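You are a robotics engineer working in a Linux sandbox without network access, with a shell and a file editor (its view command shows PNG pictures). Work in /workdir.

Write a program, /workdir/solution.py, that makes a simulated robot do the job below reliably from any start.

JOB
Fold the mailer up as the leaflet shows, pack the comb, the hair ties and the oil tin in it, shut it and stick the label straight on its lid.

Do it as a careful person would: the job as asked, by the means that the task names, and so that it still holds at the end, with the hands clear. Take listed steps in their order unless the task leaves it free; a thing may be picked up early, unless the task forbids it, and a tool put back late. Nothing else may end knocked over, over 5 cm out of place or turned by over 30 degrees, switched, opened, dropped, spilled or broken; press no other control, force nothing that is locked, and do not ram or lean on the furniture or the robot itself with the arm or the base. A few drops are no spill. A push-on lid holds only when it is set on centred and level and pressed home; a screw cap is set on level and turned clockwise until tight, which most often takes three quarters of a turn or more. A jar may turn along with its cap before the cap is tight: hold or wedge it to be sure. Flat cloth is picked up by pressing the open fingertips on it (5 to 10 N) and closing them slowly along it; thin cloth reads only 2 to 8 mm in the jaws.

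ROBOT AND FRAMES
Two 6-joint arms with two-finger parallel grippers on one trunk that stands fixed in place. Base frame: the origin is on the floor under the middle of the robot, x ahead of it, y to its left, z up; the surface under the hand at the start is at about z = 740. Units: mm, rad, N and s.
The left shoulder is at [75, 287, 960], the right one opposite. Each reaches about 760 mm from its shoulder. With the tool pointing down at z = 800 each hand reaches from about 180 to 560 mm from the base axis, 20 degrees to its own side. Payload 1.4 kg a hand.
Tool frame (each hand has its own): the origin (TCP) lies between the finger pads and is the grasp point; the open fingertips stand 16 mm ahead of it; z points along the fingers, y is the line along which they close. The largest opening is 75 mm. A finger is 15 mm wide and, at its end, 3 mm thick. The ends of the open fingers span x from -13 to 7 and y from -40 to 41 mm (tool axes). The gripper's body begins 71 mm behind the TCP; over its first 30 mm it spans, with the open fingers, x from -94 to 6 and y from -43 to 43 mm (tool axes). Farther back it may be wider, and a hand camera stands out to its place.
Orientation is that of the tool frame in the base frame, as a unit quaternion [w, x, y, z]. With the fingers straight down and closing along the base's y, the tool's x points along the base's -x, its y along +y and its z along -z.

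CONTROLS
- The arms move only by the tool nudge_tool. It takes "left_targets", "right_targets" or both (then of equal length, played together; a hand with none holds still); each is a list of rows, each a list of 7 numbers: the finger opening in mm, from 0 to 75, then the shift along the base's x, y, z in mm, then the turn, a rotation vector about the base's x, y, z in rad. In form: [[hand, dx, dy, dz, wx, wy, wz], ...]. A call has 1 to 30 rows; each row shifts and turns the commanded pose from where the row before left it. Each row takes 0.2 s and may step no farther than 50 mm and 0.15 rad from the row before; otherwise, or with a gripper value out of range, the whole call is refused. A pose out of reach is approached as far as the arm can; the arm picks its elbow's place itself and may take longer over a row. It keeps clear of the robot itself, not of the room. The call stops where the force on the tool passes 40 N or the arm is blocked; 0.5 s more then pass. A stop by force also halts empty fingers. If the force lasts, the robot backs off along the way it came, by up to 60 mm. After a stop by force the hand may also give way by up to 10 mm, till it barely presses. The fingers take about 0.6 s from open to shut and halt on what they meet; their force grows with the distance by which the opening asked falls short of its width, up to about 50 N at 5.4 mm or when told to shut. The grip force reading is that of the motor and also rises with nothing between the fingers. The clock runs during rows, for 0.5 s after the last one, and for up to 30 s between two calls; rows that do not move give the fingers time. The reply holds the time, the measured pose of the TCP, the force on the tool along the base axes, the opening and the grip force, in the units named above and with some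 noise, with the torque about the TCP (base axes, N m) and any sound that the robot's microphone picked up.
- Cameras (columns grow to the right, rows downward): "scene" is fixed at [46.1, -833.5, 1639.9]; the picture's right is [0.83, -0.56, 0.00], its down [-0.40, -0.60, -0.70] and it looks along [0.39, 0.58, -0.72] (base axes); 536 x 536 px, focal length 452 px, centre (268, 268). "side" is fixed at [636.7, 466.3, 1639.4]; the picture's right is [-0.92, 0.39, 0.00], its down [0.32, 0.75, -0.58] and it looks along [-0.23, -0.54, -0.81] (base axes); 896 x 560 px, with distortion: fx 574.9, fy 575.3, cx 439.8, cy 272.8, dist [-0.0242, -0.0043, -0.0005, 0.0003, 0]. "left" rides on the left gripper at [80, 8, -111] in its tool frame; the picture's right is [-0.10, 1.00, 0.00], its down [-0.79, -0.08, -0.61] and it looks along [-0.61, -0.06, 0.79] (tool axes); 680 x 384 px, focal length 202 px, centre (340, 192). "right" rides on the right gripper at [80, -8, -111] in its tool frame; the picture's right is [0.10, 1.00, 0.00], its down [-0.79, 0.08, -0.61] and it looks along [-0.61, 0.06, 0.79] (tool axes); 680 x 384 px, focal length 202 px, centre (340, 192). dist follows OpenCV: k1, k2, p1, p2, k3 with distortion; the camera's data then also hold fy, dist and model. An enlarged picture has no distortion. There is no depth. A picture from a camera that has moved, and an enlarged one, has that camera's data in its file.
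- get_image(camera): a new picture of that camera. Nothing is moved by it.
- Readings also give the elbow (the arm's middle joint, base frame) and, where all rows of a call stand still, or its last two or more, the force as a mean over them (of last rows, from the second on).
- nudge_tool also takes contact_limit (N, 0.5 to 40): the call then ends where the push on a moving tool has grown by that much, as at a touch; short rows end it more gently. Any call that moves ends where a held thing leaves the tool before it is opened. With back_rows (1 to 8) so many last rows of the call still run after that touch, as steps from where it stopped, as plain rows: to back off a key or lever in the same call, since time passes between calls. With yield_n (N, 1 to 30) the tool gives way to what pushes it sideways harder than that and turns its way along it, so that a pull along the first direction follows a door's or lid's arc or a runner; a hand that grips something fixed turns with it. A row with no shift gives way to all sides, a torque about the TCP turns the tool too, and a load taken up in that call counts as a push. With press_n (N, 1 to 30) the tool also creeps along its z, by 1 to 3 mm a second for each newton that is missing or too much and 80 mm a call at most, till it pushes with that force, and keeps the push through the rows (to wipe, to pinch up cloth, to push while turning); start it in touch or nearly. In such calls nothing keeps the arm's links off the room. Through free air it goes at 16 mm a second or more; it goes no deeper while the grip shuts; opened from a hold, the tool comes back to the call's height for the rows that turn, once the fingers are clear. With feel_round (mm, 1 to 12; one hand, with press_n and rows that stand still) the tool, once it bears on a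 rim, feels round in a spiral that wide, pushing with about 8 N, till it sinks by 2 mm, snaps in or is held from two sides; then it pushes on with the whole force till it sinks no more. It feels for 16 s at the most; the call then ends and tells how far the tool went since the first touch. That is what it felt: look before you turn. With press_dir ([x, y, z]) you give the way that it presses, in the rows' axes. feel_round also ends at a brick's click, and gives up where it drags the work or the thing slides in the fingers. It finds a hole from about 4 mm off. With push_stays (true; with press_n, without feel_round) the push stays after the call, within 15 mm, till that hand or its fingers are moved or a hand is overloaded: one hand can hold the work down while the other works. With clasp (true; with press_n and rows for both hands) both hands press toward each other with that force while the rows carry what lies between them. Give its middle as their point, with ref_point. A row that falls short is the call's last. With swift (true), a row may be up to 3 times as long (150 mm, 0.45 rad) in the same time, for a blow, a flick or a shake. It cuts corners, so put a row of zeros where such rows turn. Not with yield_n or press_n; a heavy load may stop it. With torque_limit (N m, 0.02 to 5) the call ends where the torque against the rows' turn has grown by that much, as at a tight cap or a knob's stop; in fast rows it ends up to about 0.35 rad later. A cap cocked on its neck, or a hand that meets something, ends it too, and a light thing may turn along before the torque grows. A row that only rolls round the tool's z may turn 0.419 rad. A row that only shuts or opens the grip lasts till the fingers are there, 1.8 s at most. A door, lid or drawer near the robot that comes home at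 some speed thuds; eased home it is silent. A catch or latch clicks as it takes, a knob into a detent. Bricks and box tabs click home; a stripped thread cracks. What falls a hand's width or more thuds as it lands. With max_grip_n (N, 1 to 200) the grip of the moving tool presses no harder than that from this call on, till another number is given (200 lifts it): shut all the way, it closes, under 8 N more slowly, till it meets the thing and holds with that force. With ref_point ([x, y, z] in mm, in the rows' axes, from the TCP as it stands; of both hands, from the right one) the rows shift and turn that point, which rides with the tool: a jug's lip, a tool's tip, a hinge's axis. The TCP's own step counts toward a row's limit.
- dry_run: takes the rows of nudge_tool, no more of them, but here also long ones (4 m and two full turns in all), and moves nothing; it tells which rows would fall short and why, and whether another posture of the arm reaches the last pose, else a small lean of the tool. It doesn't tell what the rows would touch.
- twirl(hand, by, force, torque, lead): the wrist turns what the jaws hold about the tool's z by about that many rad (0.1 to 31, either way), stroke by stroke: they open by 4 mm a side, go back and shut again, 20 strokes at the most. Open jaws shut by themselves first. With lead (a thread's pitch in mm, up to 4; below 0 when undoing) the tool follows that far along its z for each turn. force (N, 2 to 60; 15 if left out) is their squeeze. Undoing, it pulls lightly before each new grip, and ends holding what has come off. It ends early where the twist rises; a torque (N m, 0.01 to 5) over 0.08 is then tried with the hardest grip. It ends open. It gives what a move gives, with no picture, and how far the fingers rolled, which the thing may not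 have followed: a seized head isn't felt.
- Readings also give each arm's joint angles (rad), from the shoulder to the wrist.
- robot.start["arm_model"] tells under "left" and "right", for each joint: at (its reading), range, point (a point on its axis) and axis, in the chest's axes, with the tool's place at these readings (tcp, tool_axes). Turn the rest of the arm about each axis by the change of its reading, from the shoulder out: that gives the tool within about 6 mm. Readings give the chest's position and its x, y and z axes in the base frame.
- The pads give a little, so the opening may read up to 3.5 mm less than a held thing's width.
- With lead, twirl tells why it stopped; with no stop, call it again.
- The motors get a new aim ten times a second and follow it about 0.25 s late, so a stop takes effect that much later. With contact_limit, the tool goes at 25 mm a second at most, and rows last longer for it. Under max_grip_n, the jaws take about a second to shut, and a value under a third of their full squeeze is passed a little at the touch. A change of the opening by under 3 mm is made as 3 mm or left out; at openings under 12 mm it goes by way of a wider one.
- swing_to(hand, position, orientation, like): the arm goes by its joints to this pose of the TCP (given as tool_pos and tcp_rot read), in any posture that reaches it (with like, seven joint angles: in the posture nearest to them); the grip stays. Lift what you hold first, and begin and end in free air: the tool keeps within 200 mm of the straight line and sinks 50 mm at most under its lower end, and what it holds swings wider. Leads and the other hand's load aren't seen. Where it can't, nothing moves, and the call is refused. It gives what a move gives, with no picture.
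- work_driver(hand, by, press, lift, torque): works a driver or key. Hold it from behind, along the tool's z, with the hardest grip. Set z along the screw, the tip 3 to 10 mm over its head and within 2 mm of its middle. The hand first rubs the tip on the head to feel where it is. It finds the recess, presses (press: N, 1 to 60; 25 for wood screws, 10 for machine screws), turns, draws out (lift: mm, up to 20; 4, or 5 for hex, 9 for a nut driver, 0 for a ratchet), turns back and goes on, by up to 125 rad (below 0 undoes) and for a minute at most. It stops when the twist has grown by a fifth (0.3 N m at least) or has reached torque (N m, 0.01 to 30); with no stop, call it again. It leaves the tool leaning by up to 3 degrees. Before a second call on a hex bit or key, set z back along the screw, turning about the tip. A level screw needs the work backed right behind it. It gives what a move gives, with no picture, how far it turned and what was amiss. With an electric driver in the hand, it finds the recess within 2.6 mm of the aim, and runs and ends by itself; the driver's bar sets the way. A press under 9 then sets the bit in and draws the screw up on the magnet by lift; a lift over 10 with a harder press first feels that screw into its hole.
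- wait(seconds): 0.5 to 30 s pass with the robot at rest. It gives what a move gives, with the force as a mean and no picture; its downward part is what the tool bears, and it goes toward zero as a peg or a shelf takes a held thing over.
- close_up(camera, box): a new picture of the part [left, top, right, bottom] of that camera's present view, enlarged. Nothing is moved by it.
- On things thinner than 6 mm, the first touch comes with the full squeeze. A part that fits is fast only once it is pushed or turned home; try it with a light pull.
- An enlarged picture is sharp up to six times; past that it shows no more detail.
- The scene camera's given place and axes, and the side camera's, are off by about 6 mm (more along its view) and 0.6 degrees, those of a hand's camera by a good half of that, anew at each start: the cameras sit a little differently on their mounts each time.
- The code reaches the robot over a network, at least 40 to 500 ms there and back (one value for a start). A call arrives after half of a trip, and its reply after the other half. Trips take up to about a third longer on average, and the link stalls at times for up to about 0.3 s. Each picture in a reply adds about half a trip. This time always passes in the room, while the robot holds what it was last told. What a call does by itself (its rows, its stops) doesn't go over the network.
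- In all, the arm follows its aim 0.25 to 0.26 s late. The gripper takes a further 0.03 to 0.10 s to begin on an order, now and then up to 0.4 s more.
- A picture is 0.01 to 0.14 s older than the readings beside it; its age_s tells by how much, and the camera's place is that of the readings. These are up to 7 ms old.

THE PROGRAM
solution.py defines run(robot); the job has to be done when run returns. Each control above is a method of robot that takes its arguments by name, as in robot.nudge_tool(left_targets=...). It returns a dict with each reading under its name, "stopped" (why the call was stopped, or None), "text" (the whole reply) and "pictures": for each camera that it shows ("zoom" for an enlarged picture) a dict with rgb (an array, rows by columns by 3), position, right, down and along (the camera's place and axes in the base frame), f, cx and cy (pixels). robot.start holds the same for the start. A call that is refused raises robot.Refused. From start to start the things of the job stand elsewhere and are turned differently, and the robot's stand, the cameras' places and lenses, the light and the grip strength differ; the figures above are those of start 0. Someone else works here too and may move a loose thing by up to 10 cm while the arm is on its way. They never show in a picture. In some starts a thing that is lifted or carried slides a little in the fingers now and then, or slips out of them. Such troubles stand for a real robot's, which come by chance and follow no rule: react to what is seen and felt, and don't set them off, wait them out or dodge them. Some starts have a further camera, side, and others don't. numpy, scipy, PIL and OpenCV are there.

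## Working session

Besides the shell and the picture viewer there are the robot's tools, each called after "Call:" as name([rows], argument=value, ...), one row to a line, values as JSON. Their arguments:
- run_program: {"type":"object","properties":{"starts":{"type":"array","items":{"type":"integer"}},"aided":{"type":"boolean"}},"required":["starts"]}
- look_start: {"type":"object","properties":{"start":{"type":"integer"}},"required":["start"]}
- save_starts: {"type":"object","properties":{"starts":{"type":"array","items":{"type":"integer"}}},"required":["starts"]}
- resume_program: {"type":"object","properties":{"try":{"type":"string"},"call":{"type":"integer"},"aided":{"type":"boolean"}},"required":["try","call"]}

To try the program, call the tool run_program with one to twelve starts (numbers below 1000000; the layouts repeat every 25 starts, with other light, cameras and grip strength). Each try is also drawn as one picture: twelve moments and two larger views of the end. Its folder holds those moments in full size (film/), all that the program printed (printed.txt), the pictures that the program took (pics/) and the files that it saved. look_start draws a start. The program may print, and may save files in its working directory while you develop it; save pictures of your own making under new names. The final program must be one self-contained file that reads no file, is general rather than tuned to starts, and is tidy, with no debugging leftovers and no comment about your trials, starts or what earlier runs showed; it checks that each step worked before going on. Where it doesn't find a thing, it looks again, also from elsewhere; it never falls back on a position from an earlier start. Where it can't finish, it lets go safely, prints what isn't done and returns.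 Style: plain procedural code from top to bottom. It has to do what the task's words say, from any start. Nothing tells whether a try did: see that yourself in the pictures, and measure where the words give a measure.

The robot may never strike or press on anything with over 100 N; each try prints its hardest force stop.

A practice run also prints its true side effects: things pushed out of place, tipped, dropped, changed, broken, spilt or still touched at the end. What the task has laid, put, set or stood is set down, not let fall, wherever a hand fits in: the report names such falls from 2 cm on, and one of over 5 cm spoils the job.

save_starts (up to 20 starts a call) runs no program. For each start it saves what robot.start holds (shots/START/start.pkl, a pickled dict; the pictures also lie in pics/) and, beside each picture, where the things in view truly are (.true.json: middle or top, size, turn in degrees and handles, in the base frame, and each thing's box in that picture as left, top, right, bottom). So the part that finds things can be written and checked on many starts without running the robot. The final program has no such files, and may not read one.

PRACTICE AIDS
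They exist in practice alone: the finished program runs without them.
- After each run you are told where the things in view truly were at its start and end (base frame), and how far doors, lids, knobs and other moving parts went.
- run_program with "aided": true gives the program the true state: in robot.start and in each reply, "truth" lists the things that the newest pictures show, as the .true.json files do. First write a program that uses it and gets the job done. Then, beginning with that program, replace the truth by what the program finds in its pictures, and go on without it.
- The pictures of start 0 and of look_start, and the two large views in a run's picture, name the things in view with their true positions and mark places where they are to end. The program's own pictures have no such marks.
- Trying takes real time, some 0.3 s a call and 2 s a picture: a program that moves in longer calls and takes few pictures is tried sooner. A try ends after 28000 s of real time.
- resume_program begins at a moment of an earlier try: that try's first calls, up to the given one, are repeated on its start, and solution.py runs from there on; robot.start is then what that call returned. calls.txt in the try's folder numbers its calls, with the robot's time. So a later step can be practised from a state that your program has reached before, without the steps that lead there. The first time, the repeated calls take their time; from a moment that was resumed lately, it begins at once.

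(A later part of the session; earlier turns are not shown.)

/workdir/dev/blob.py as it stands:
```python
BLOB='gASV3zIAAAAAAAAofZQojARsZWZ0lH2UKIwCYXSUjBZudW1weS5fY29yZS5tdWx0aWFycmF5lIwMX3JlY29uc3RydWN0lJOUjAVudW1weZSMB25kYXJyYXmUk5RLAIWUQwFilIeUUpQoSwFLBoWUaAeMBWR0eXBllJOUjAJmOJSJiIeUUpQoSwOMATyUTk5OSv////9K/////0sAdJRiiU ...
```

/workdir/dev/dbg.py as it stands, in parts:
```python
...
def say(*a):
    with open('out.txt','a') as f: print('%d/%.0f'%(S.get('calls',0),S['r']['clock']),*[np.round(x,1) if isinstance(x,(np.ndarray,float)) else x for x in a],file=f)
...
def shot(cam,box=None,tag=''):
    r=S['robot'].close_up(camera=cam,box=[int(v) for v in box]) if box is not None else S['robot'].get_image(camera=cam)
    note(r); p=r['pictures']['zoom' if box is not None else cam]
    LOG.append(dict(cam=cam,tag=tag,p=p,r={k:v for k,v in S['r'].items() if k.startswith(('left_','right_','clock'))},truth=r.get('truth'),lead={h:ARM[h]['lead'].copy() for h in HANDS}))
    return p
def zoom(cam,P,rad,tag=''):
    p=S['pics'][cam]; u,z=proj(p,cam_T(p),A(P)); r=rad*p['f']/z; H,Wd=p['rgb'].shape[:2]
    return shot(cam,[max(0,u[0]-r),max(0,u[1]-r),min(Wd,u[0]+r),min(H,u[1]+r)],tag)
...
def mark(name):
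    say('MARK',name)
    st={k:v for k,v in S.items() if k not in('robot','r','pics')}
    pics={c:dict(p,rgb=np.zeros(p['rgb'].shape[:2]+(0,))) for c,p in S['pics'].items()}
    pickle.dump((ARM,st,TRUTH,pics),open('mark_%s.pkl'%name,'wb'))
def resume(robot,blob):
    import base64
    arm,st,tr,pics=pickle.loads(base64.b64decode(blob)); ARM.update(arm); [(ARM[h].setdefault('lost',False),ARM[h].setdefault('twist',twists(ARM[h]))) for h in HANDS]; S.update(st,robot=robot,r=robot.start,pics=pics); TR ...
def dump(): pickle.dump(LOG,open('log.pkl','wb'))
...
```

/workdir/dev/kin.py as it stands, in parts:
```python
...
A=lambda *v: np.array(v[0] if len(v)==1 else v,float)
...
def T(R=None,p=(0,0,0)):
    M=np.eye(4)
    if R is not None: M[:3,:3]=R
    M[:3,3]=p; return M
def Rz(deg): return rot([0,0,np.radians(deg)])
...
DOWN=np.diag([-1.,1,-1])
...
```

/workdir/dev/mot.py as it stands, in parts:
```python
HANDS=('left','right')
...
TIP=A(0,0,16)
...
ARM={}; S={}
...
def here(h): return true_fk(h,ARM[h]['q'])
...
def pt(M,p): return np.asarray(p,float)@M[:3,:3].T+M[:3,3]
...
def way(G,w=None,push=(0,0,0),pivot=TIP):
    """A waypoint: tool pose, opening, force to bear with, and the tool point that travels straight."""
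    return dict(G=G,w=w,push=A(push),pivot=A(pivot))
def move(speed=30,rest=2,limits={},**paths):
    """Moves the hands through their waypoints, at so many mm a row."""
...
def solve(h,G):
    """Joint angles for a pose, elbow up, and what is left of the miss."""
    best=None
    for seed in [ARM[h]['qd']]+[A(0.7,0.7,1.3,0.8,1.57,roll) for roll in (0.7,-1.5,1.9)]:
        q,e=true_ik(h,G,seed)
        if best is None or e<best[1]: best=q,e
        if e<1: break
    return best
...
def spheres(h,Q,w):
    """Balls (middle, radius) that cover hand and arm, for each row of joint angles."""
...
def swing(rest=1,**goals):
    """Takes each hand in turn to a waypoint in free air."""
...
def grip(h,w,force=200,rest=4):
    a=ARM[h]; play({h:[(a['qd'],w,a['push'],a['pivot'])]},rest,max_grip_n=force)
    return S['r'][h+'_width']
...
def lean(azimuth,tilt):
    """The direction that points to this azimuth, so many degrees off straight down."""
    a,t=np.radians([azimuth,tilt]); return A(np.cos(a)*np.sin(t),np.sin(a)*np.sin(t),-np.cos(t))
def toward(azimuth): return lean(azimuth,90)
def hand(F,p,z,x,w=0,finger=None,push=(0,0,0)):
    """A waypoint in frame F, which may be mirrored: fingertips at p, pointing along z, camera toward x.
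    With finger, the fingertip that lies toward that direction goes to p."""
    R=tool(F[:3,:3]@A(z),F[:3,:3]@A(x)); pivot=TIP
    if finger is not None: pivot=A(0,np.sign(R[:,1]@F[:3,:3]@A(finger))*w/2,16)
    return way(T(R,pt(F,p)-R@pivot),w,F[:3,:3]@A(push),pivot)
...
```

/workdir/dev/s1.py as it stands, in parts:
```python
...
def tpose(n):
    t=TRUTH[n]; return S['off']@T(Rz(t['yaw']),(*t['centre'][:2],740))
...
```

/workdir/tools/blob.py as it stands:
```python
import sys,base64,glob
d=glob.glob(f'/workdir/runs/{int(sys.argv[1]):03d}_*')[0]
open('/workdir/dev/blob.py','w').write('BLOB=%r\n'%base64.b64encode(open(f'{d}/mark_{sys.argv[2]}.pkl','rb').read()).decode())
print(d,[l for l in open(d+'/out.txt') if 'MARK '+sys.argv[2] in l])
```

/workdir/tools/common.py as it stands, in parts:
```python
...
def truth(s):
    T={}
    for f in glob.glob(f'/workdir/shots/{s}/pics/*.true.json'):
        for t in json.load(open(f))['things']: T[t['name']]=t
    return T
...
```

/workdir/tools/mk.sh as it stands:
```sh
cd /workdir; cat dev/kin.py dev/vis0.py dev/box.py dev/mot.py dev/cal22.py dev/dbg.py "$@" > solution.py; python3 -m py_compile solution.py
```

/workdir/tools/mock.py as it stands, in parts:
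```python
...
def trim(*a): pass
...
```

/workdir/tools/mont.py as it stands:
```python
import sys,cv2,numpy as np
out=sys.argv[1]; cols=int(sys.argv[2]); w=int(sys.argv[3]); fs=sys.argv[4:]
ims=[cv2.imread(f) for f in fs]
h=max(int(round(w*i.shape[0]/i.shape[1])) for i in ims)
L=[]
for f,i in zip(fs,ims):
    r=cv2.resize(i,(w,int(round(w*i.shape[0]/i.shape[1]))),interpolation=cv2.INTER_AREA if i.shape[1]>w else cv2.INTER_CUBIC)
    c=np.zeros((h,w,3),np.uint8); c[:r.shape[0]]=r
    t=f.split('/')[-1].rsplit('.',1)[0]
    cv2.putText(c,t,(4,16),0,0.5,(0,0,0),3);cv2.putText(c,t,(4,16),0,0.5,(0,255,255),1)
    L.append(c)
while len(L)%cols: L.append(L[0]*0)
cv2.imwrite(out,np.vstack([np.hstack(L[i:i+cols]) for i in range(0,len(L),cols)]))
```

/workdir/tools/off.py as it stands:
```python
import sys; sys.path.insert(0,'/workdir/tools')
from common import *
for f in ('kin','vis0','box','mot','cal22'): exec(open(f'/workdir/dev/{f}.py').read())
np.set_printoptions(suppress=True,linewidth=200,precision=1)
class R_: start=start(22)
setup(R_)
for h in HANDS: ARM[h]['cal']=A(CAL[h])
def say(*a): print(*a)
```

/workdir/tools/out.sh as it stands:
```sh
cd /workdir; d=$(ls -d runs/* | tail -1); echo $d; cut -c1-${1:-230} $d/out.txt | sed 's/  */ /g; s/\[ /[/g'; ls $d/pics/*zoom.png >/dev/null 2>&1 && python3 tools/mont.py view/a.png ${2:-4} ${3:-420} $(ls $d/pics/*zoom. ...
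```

Call:
resume_program(try="061_start22", call=430, aided=true)

```text
start 22: the program ran to its end; ended at 1153 s after 2 calls; force stops 0; side effects: none; picture: runs/062_start22/film.png
truly, at the start (base frame, mm): mailer middle [313.0, -4.0, 741.0], turned -68.0 degrees; comb middle [619.0, 320.0, 748.0], turned 14.0 degrees; mailer inside top [317.0, -2.0, 743.0], turned -68.0 degrees; hair ties middle [435.0, 397.0, 748.0], turned 43.0 degrees; oil tin middle [360.0, 240.0, 749.0], turned -49.0 degrees; label middle [412.0, -304.0, 815.0], turned -96.0 degrees; mailer front wall middle [228.0, -37.0, 741.0], turned to 0.0 degrees (shut 90.0, open 0.0); mailer left inner wall middle [239.0, 184.0, 741.0], turned to 0.0 degrees (shut 90.0, open 0.0); mailer left back ear middle [352.0, 142.0, 741.0], turned to 0.0 degrees (shut 90.0, open 0.0); mailer left wall top middle [252.0, 152.0, 741.0], turned to 0.0 degrees (shut 90.0, open 0.0); mailer right front ear middle [274.0, -149.0, 741.0], turned to -0.0 degrees (shut 90.0, open 0.0); mailer left outer wall middle [265.0, 118.0, 741.0], turned to -0.0 degrees (shut 90.0, open 0.0); mailer left front ear middle [185.0, 76.0, 741.0], turned to -0.0 degrees (shut 90.0, open 0.0); mailer right outer wall middle [362.0, -125.0, 741.0], turned to -0.0 degrees (shut 90.0, open 0.0); mailer left lid wing middle [442.0, 167.0, 741.0], turned to 0.0 degrees (shut 90.0, open 0.0); mailer back wall middle [399.0, 30.0, 741.0], turned to -0.0 degrees (shut 90.0, open 0.0)
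truly, at the end (base frame, mm): mailer middle [389.0, -34.0, 741.0], turned -62.0 degrees; label middle [412.0, -304.0, 815.0], turned -96.0 degrees; label feeder middle [454.0, -308.0, 777.0], turned -96.0 degrees; mailer right wall top middle [434.0, -118.0, 806.0], turned to 94.1 degrees (shut 90.0, open 0.0); mailer right outer wall middle [436.0, -121.0, 774.0], turned to 89.6 degrees (shut 90.0, open 0.0); mailer front wall middle [337.0, -63.0, 774.0], turned to 89.2 degrees (shut 90.0, open 0.0); mailer right lid wing middle [429.0, -106.0, 780.0], turned to 101.0 degrees (shut 90.0, open 0.0); mailer right inner wall middle [433.0, -115.0, 774.0], turned to 85.2 degrees (shut 90.0, open 0.0); mailer tuck flap middle [339.0, -61.0, 773.0], turned to 88.5 degrees (shut 90.0, open 0.0); mailer left wall top middle [344.0, 49.0, 806.0], turned to 92.2 degrees (shut 90.0, open 0.0); mailer left outer wall middle [342.0, 52.0, 774.0], turned to 89.6 degrees (shut 90.0, open 0.0); mailer lid middle [389.0, -34.0, 804.0], turned to 91.1 degrees (shut 90.0, open 0.0); mailer left inner wall middle [346.0, 46.0, 774.0], turned to 87.1 degrees (shut 90.0, open 0.0); mailer left lid wing middle [350.0, 38.0, 781.0], turned to 101.2 degrees (shut 90.0, open 0.0); mailer back wall middle [440.0, -7.0, 774.0], turned to 91.2 degrees (shut 90.0, open 0.0); leaflet middle [682.0, -284.0, 873.0], turned -95.0 degrees
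truly, parts that move: mailer front wall turns from 90 (shut) to 0 (open) degrees: 0 at the start, 0 to 89.7 on the way, 89.2 at the end; mailer left inner wall turns from 90 (shut) to 0 (open) degrees: 0 at the start, 0 to 87.1 on the way, 87.1 at the end; mailer left back ear turns from 90 (shut) to 0 (open) degrees: 0 at the start, 0 to 89.5 on the way, 89.5 at the end; mailer left wall top turns from 90 (shut) to 0 (open) degrees: 0 at the start, 0 to 92.8 on the way, 92.2 at the end; mailer right front ear turns from 90 (shut) to 0 (open) degrees: -0 at the start, -0 to -0 on the way, -0 at the end; mailer left outer wall turns from 90 (shut) to 0 (open) degrees: -0 at the start, -0 to 89.6 on the way, 89.6 at the end; mailer left front ear turns from 90 (shut) to 0 (open) degrees: -0 at the start, -0 to -0 on the way, -0 at the end; mailer right outer wall turns from 90 (shut) to 0 (open) degrees: -0 at the start, -0 to 90.4 on the way, 89.6 at the end
```

```bash
cd /workdir; tools/out.sh 900 3 600
```

```text
runs/062_start22
430/1152 {'name': 'label', 'centre': [412.0, -304.0, 815.0], 'size': [60.0, 80.0, 0.0], 'yaw': -96.0, 'tilt': 0, 'foot_top_z': [815.0, 816.0], 'at': 430} {'name': 'label feeder', 'centre': [454.0, -308.0, 777.0], 'size': [120.0, 118.0, 75.0], 'yaw': -96.0, 'tilt': 0, 'foot_top_z': [740.0, 815.0], 'at': 430} {'mailer inside': {'name': 'mailer inside', 'top': [393.0, -32.0, 743.0], 'size': [152.0, 91.0], 'yaw': -62.0, 'at': 430}}
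432/1152 IK short right 57.0 [335. -287.2 841.8] [8.7 -2.8 173.3 -57.4 103.7 8.1]
```

View /workdir/view/a.png

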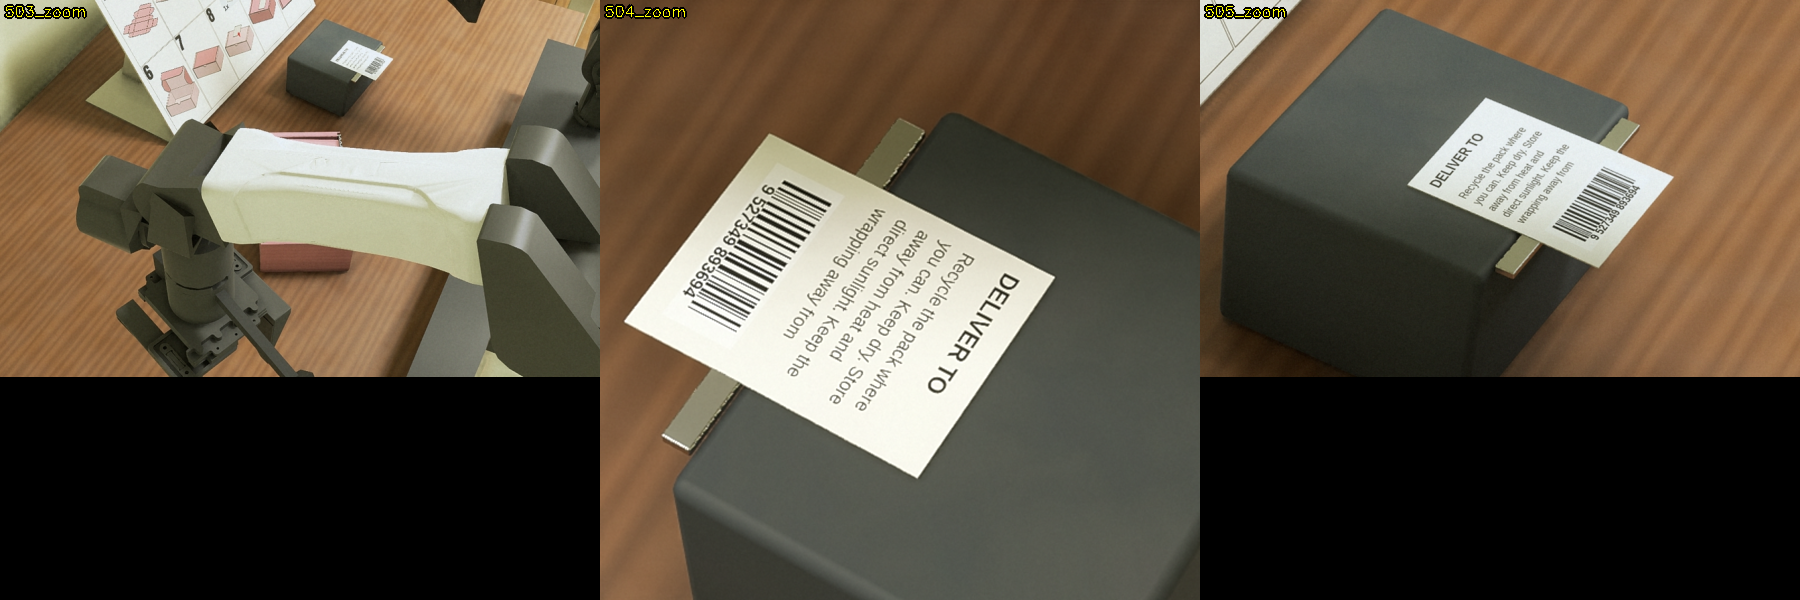

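```bash
cd /workdir/tools; cat common.py; cat > t21.py <<'E'
from mock import *
import mock
mock.say=lambda *a:0
for s in range(25):
    t=truth(s); 
    if 'label' not in t: print(s,'none'); continue
    l=t['label']; L=T(Rz(l['yaw']),(*l['centre'][:2],740)); out=[]
    lf=t.get('leaflet'); 
    for h in HANDS:
        best=[]
        for az in range(15,166,15):
            sc=[]
            for cam in (1,-1):
                m=99
                for back in (0,35):
                    init0=None
                    g=hand(L,A(-18*np.cos(np.radians(az)),-27,75)-lean(az,72)*back,lean(az,72),toward(az+90*cam),30)
                    q,e=solve(h,g['G']); a=ARM[h]; C,r=spheres(h,q[None],30)
                    pl=(np.hypot(np.maximum(C[...,0]-157,0),np.maximum(C[...,2]-845,0))-r).min()
                    m=min(m,np.degrees(np.minimum(q-a['lo'],a['hi']-q)).min() if e<1 else -9,pl/2)
                sc.append(m)
            best.append('%3d'%max(sc) if max(sc)>0 else '  .')
        out.append(''.join(best))
    print('%2d'%s,A(l['centre'][:2]),l['yaw'],'|'.join(out),lf and (pt(np.linalg.inv(L),lf['centre'])[:2],lf['yaw']-l['yaw'],lf['size']))
E
python3 t21.py
```

```text
import json,pickle,glob,numpy as np,cv2
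def truth(s):
    T={}
    for f in glob.glob(f'/workdir/shots/{s}/pics/*.true.json'):
        for t in json.load(open(f))['things']: T[t['name']]=t
    return T
def start(s): return pickle.load(open(f'/workdir/shots/{s}/start.pkl','rb'))
 0 [ 472. -350.] -115.0   4 15 34 29 22 13  .  .  .  .  .|  .  . 16 17 26  9  .  . 19 21 16 None
 1 [ 590. -444.] -73.0   .  .  .  .  .  .  .  .  .  .  .| 27 38 23 17 28 36 23 16  .  .  . None
 2 [ 447. -387.] -57.0  21  .  .  .  .  .  .  .  .  .  .| 19  .  .  3 26 18 16  .  .  .  . None
 3 [ 529. -373.] -83.0   .  .  .  .  .  .  .  .  .  .  .| 16 22 31 12  . 15 34 21 16  .  . None
 4 [ 526. -399.] -72.0   .  .  .  .  .  .  .  .  .  .  .| 22 32 13  . 14 34 21 16  .  .  . None
 5 [ 570. -483.] -78.0   .  .  .  .  .  .  .  .  .  .  .| 26 38 22 16 27 37 23 16  .  .  . None
 6 [ 375. -365.] -63.0   3  .  .  .  .  .  .  .  .  .  .|  4  .  .  .  .  .  0  9  .  .  . None
 7 [ 438. -253.] -118.0  27 41 38 31 24 16 11  .  .  .  .|  .  .  . 17 16 22  8  .  . 10 20 None
 8 [ 487. -290.] -102.0  33 38 31 33 32  4  .  .  .  .  .|  .  . 16 20 26  4  .  6 29 18 16 None
 9 [ 373. -297.] -101.0  37 22 10  2  .  .  .  .  .  .  .|  .  5 10  4  2  .  .  .  .  . 10 None
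10 [ 477. -351.] -95.0  18 33 31 19  9  .  .  .  .  .  .|  . 16 20 24  .  .  7 29 18 16  . None
11 [729.  24.] -41.0  32 33 35  5  .  .  .  .  .  .  .|  .  7 36 33 31 31  9  .  .  .  . None
12 [ 524. -231.] -83.0  38 32 33 41  5  .  .  .  .  .  .|  . 16 20 32 15  . 10 30 22 16  . None
13 [ 506. -213.] -126.0   . 27 42 38 31 34 37 30  .  .  .|  .  .  .  . 16 19 30 15  .  4 24 None
14 [ 482. -284.] -115.0   . 37 37 30 34 31  2  .  .  .  .|  .  .  . 16 20 25  1  .  6 29 18 None
15 [ 603. -332.] -82.0   .  .  .  .  .  .  .  .  .  .  .| 16 22 35 28 17 22 38 27 17  .  . None
16 [ 379. -437.] -67.0   .  .  .  .  .  .  .  .  .  .  .|  7  .  .  .  .  .  0  .  .  .  . None
17 [ 502. -307.] -88.0  37 31 33 17  5  .  .  .  .  .  .|  . 16 21 25  4  . 12 29 18 16  . None
18 [ 468. -241.] -98.0  45 37 30 27 25 15  .  .  .  .  .|  .  . 16 18 28  6  .  . 22 19 16 None
19 [ 491. -329.] -103.0  12 34 31 33 16  4  .  .  .  .  .|  .  9 16 23 20  .  . 14 26 17 16 None
20 [ 554. -376.] -77.0   .  .  .  .  .  .  .  .  .  .  .| 18 28 27 11 10 26 29 18 14  .  . None
21 [ 344. -419.] -76.0   4  .  .  .  .  .  .  .  .  .  .|  1  .  .  .  .  .  .  .  .  .  . None
22 [ 412. -304.] -96.0  39 32 20 13  7  .  .  .  .  .  .|  . 17 16 18  2  .  .  9 14 16 10 None
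23 [ 629. -253.] -55.0  28 21  .  .  .  .  .  .  .  .  .| 26 41 28 21 30 39 25 16  .  .  . None
24 [ 554. -303.] -91.0  16 32 30 21 11  .  .  .  .  .  .|  . 16 21 35 18  5 16 34 23 16  . None
```

```bash
cd /workdir/tools; sed -i 's/lean(az,72)/lean(az,57)/g; s/range(15,166,15)/range(0,181,15)/; s/,lf and.*$/)/' t21.py; python3 t21.py; python3 - <<'E'
from common import *
import json,glob
print(json.load(open(glob.glob('/workdir/shots/3/pics/*scene*.true.json')[0])).keys(), list(truth(3)))
E
```

```text
 0 [ 472. -350.] -115.0   .  .  7 20 29 18  .  .  .  .  .  .  .|  .  .  6 31 32 37 22 12 16 28 35 31 24
 1 [ 590. -444.] -73.0   .  .  .  .  .  .  .  .  .  .  .  .  .| 32 39 50 42 32 44 46 36 26  .  .  .  .
 2 [ 447. -387.] -57.0   .  .  .  .  .  .  .  .  .  .  .  .  .| 34 25 13  7 17 31 33 31 12  .  .  .  .
 3 [ 529. -373.] -83.0   .  .  .  .  .  .  .  .  .  .  .  .  .| 12 31 36 43 31 24 33 45 35 31  2  .  .
 4 [ 526. -399.] -72.0   .  .  .  .  .  .  .  .  .  .  .  .  .| 31 36 44 31 24 33 45 35 31  2  .  .  .
 5 [ 570. -483.] -78.0   .  .  .  .  .  .  .  .  .  .  .  .  .| 32 38 50 43 32 44 46 36 29  .  .  .  .
 6 [ 375. -365.] -63.0  23 17  4  .  .  .  .  .  .  .  .  .  .| 27 21  6  .  . 12 16 18 23  6  .  .  .
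 7 [ 438. -253.] -118.0   .  . 49 44 33 39 41  .  .  .  .  .  .|  .  .  .  6 31 31 34 18  6  7 18 34 31
 8 [ 487. -290.] -102.0   .  2 44 33 38  9  .  .  .  .  .  .  .|  .  . 15 31 34 34 21 13 22 36 33 31 13
 9 [ 373. -297.] -101.0  45 41 29 22 17 16  .  .  .  .  .  .  .|  .  5 23 27 24 14  .  .  3 15 17 23 17
10 [ 477. -351.] -95.0   . 12 24 25 13  .  .  .  .  .  .  .  .|  . 18 31 34 32 19 12 21 36 33 31 11  .
11 [729.  24.] -41.0  44 33 38  9  .  .  .  .  .  .  .  .  .|  .  .  . 12 36 34 13  .  .  .  .  .  .
12 [ 524. -231.] -83.0  30 45 34 37 38  .  .  .  .  .  .  .  .|  .  3 31 34 44 32 23 30 42 36 31 12  .
13 [ 506. -213.] -126.0   .  .  . 48 44 33 39 50  .  .  .  .  .|  .  .  .  .  . 31 34 42 30 21 24 35 37
14 [ 482. -284.] -115.0   .  . 11 43 32 39  7  .  .  .  .  .  .|  .  .  . 17 31 35 33 19 12 21 35 33 31
15 [ 603. -332.] -82.0   .  .  .  .  .  .  .  .  .  .  .  .  .|  . 28 35 45 48 36 39 51 39 32  .  .  .
16 [ 379. -437.] -67.0   .  .  .  .  .  .  .  .  .  .  .  .  .| 31 16  3  .  8 20 17 18 15  .  .  .  .
17 [ 502. -307.] -88.0   2 15 33 29 10  .  .  .  .  .  .  .  .|  . 18 31 36 35 23 18 27 41 33 31  6  .
18 [ 468. -241.] -98.0  11 52 42 31 41 48  .  .  .  .  .  .  .|  .  . 11 31 33 35 20 10 17 29 34 31 20
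19 [ 491. -329.] -103.0   .  3 16 32 21  9  .  .  .  .  .  .  .|  .  . 24 31 37 31 19 16 27 39 32 31  3
20 [ 554. -376.] -77.0   .  .  .  .  .  .  .  .  .  .  .  .  .| 24 33 40 43 33 33 44 41 33 23  .  .  .
21 [ 344. -419.] -76.0  17 11  .  .  .  .  .  .  .  .  .  .  .| 22 16  6  .  .  8  9  7  7 10  .  .  .
22 [ 412. -304.] -96.0  30 46 35 36 35  .  .  .  .  .  .  .  .|  . 10 31 31 29 12  .  2 15 28 31 28  6
23 [ 629. -253.] -55.0   .  .  .  .  .  .  .  .  .  .  .  .  .| 32 38 49 44 32 42 48 37 26  .  .  .  .
24 [ 554. -303.] -91.0   . 10 22 18  .  .  .  .  .  .  .  .  .|  .  . 31 35 45 37 29 36 47 36 31  4  .
dict_keys(['time_s', 'things']) ['mailer', 'comb', 'mailer inside', 'hair ties', 'oil tin', 'label', 'mailer right outer wall', 'mailer front wall', 'mailer right front ear', 'mailer right wall top', 'mailer back wall', 'mailer right back ear', 'mailer right inner wall', 'mailer left front ear', 'mailer left outer wall', 'mailer left back ear']
```

```bash
cd /workdir; cat > dev/e13.py <<'E'
def lab(tag):
    t=TRUTH['label']; say(tag,{k:v for k,v in t.items() if k not in('name','size')},S['r']['right_width'],pt(here('right'),TIP),S['r']['right_ft_force'])
def steps():
    h='right'; L=tpose('label'); az=50
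    def f(back,up,w): return hand(L,A(-12,-24,75+up)-toward(az)*back,lean(az,57),toward(az+90),w)
    swing(left=way(T(Rz(40)@DOWN,(260,480,960))))
    swing(right=f(30,5,34)); move(8,2,right=f(0,0,34)); trim(h); lab('round'); zoom('scene',pt(L,(0,-20,75)),70); zoom('side',pt(L,(0,-20,75)),70)
    grip(h,0,200,3); lab('pinch'); zoom('side',pt(L,(0,-20,75)),70)
    move(5,1,right=f(3,20,0)); lab('lift'); zoom('side',pt(L,(0,-20,85)),70)
    move(8,1,right=f(0,90,0)); lab('up'); zoom('side',pt(L,(0,-10,150)),70); zoom('scene',pt(L,(0,-10,150)),70); shot('right'); mark('L')
def run(robot):
    resume(robot,BLOB); S['late']=1; steps(); dump()
E
tools/mk.sh dev/blob.py dev/s1.py dev/s2.py dev/e13.py
```

```text
(no output)
```

Call:
resume_program(try="061_start22", call=430, aided=true)

```text
start 22: the program ran to its end; ended at 1156 s after 1 calls; force stops 0; side effects: none; picture: runs/063_start22/film.png
truly, at the start (base frame, mm): mailer middle [313.0, -4.0, 741.0], turned -68.0 degrees; comb middle [619.0, 320.0, 748.0], turned 14.0 degrees; mailer inside top [317.0, -2.0, 743.0], turned -68.0 degrees; hair ties middle [435.0, 397.0, 748.0], turned 43.0 degrees; oil tin middle [360.0, 240.0, 749.0], turned -49.0 degrees; label middle [412.0, -304.0, 815.0], turned -96.0 degrees; mailer front wall middle [228.0, -37.0, 741.0], turned to 0.0 degrees (shut 90.0, open 0.0); mailer left inner wall middle [239.0, 184.0, 741.0], turned to 0.0 degrees (shut 90.0, open 0.0); mailer left back ear middle [352.0, 142.0, 741.0], turned to 0.0 degrees (shut 90.0, open 0.0); mailer left wall top middle [252.0, 152.0, 741.0], turned to 0.0 degrees (shut 90.0, open 0.0); mailer right front ear middle [274.0, -149.0, 741.0], turned to -0.0 degrees (shut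 90.0, open 0.0); mailer left outer wall middle [265.0, 118.0, 741.0], turned to -0.0 degrees (shut 90.0, open 0.0); mailer left front ear middle [185.0, 76.0, 741.0], turned to -0.0 degrees (shut 90.0, open 0.0); mailer right outer wall middle [362.0, -125.0, 741.0], turned to -0.0 degrees (shut 90.0, open 0.0); mailer left lid wing middle [442.0, 167.0, 741.0], turned to 0.0 degrees (shut 90.0, open 0.0); mailer back wall middle [399.0, 30.0, 741.0], turned to -0.0 degrees (shut 90.0, open 0.0)
truly, at the end (base frame, mm): label middle [412.0, -304.0, 815.0], turned -96.0 degrees; label feeder middle [454.0, -308.0, 777.0], turned -96.0 degrees; mailer right wall top middle [434.0, -118.0, 806.0], turned to 94.1 degrees (shut 90.0, open 0.0); mailer right outer wall middle [436.0, -121.0, 774.0], turned to 89.6 degrees (shut 90.0, open 0.0); mailer front wall middle [337.0, -63.0, 774.0], turned to 89.2 degrees (shut 90.0, open 0.0); mailer right lid wing middle [429.0, -106.0, 780.0], turned to 101.0 degrees (shut 90.0, open 0.0); mailer right inner wall middle [433.0, -115.0, 774.0], turned to 85.2 degrees (shut 90.0, open 0.0); mailer tuck flap middle [339.0, -61.0, 773.0], turned to 88.5 degrees (shut 90.0, open 0.0); mailer lid middle [389.0, -34.0, 804.0], turned to 91.1 degrees (shut 90.0, open 0.0); mailer back wall middle [440.0, -7.0, 774.0], turned to 91.2 degrees (shut 90.0, open 0.0); mailer left wall top middle [344.0, 49.0, 806.0], turned to 92.2 degrees (shut 90.0, open 0.0); mailer left inner wall middle [346.0, 46.0, 774.0], turned to 87.1 degrees (shut 90.0, open 0.0); mailer left outer wall middle [342.0, 52.0, 774.0], turned to 89.6 degrees (shut 90.0, open 0.0); leaflet middle [682.0, -284.0, 873.0], turned -95.0 degrees
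truly, parts that move: mailer front wall turns from 90 (shut) to 0 (open) degrees: 0 at the start, 0 to 89.2 on the way, 89.2 at the end; mailer left inner wall turns from 90 (shut) to 0 (open) degrees: 0 at the start, 0 to 87.1 on the way, 87.1 at the end; mailer left back ear turns from 90 (shut) to 0 (open) degrees: 0 at the start, 0 to 0 on the way, 0 at the end; mailer left wall top turns from 90 (shut) to 0 (open) degrees: 0 at the start, 0 to 92.2 on the way, 92.2 at the end; mailer right front ear turns from 90 (shut) to 0 (open) degrees: -0 at the start, -0 to -0 on the way, -0 at the end; mailer left outer wall turns from 90 (shut) to 0 (open) degrees: -0 at the start, -0 to 89.6 on the way, 89.6 at the end; mailer left front ear turns from 90 (shut) to 0 (open) degrees: -0 at the start, -0 to -0 on the way, -0 at the end; mailer right outer wall turns from 90 (shut) to 0 (open) degrees: -0 at the start, -0 to 89.6 on the way, 89.6 at the end
```

```bash
cd /workdir; tools/out.sh 400 3 520 6
```

```text
runs/063_start22
431/1156 IK short right 149.3 [370.5 -250.2 828.7] [30.3 12.2 155.9 -3.9 144.4 116.3]
```

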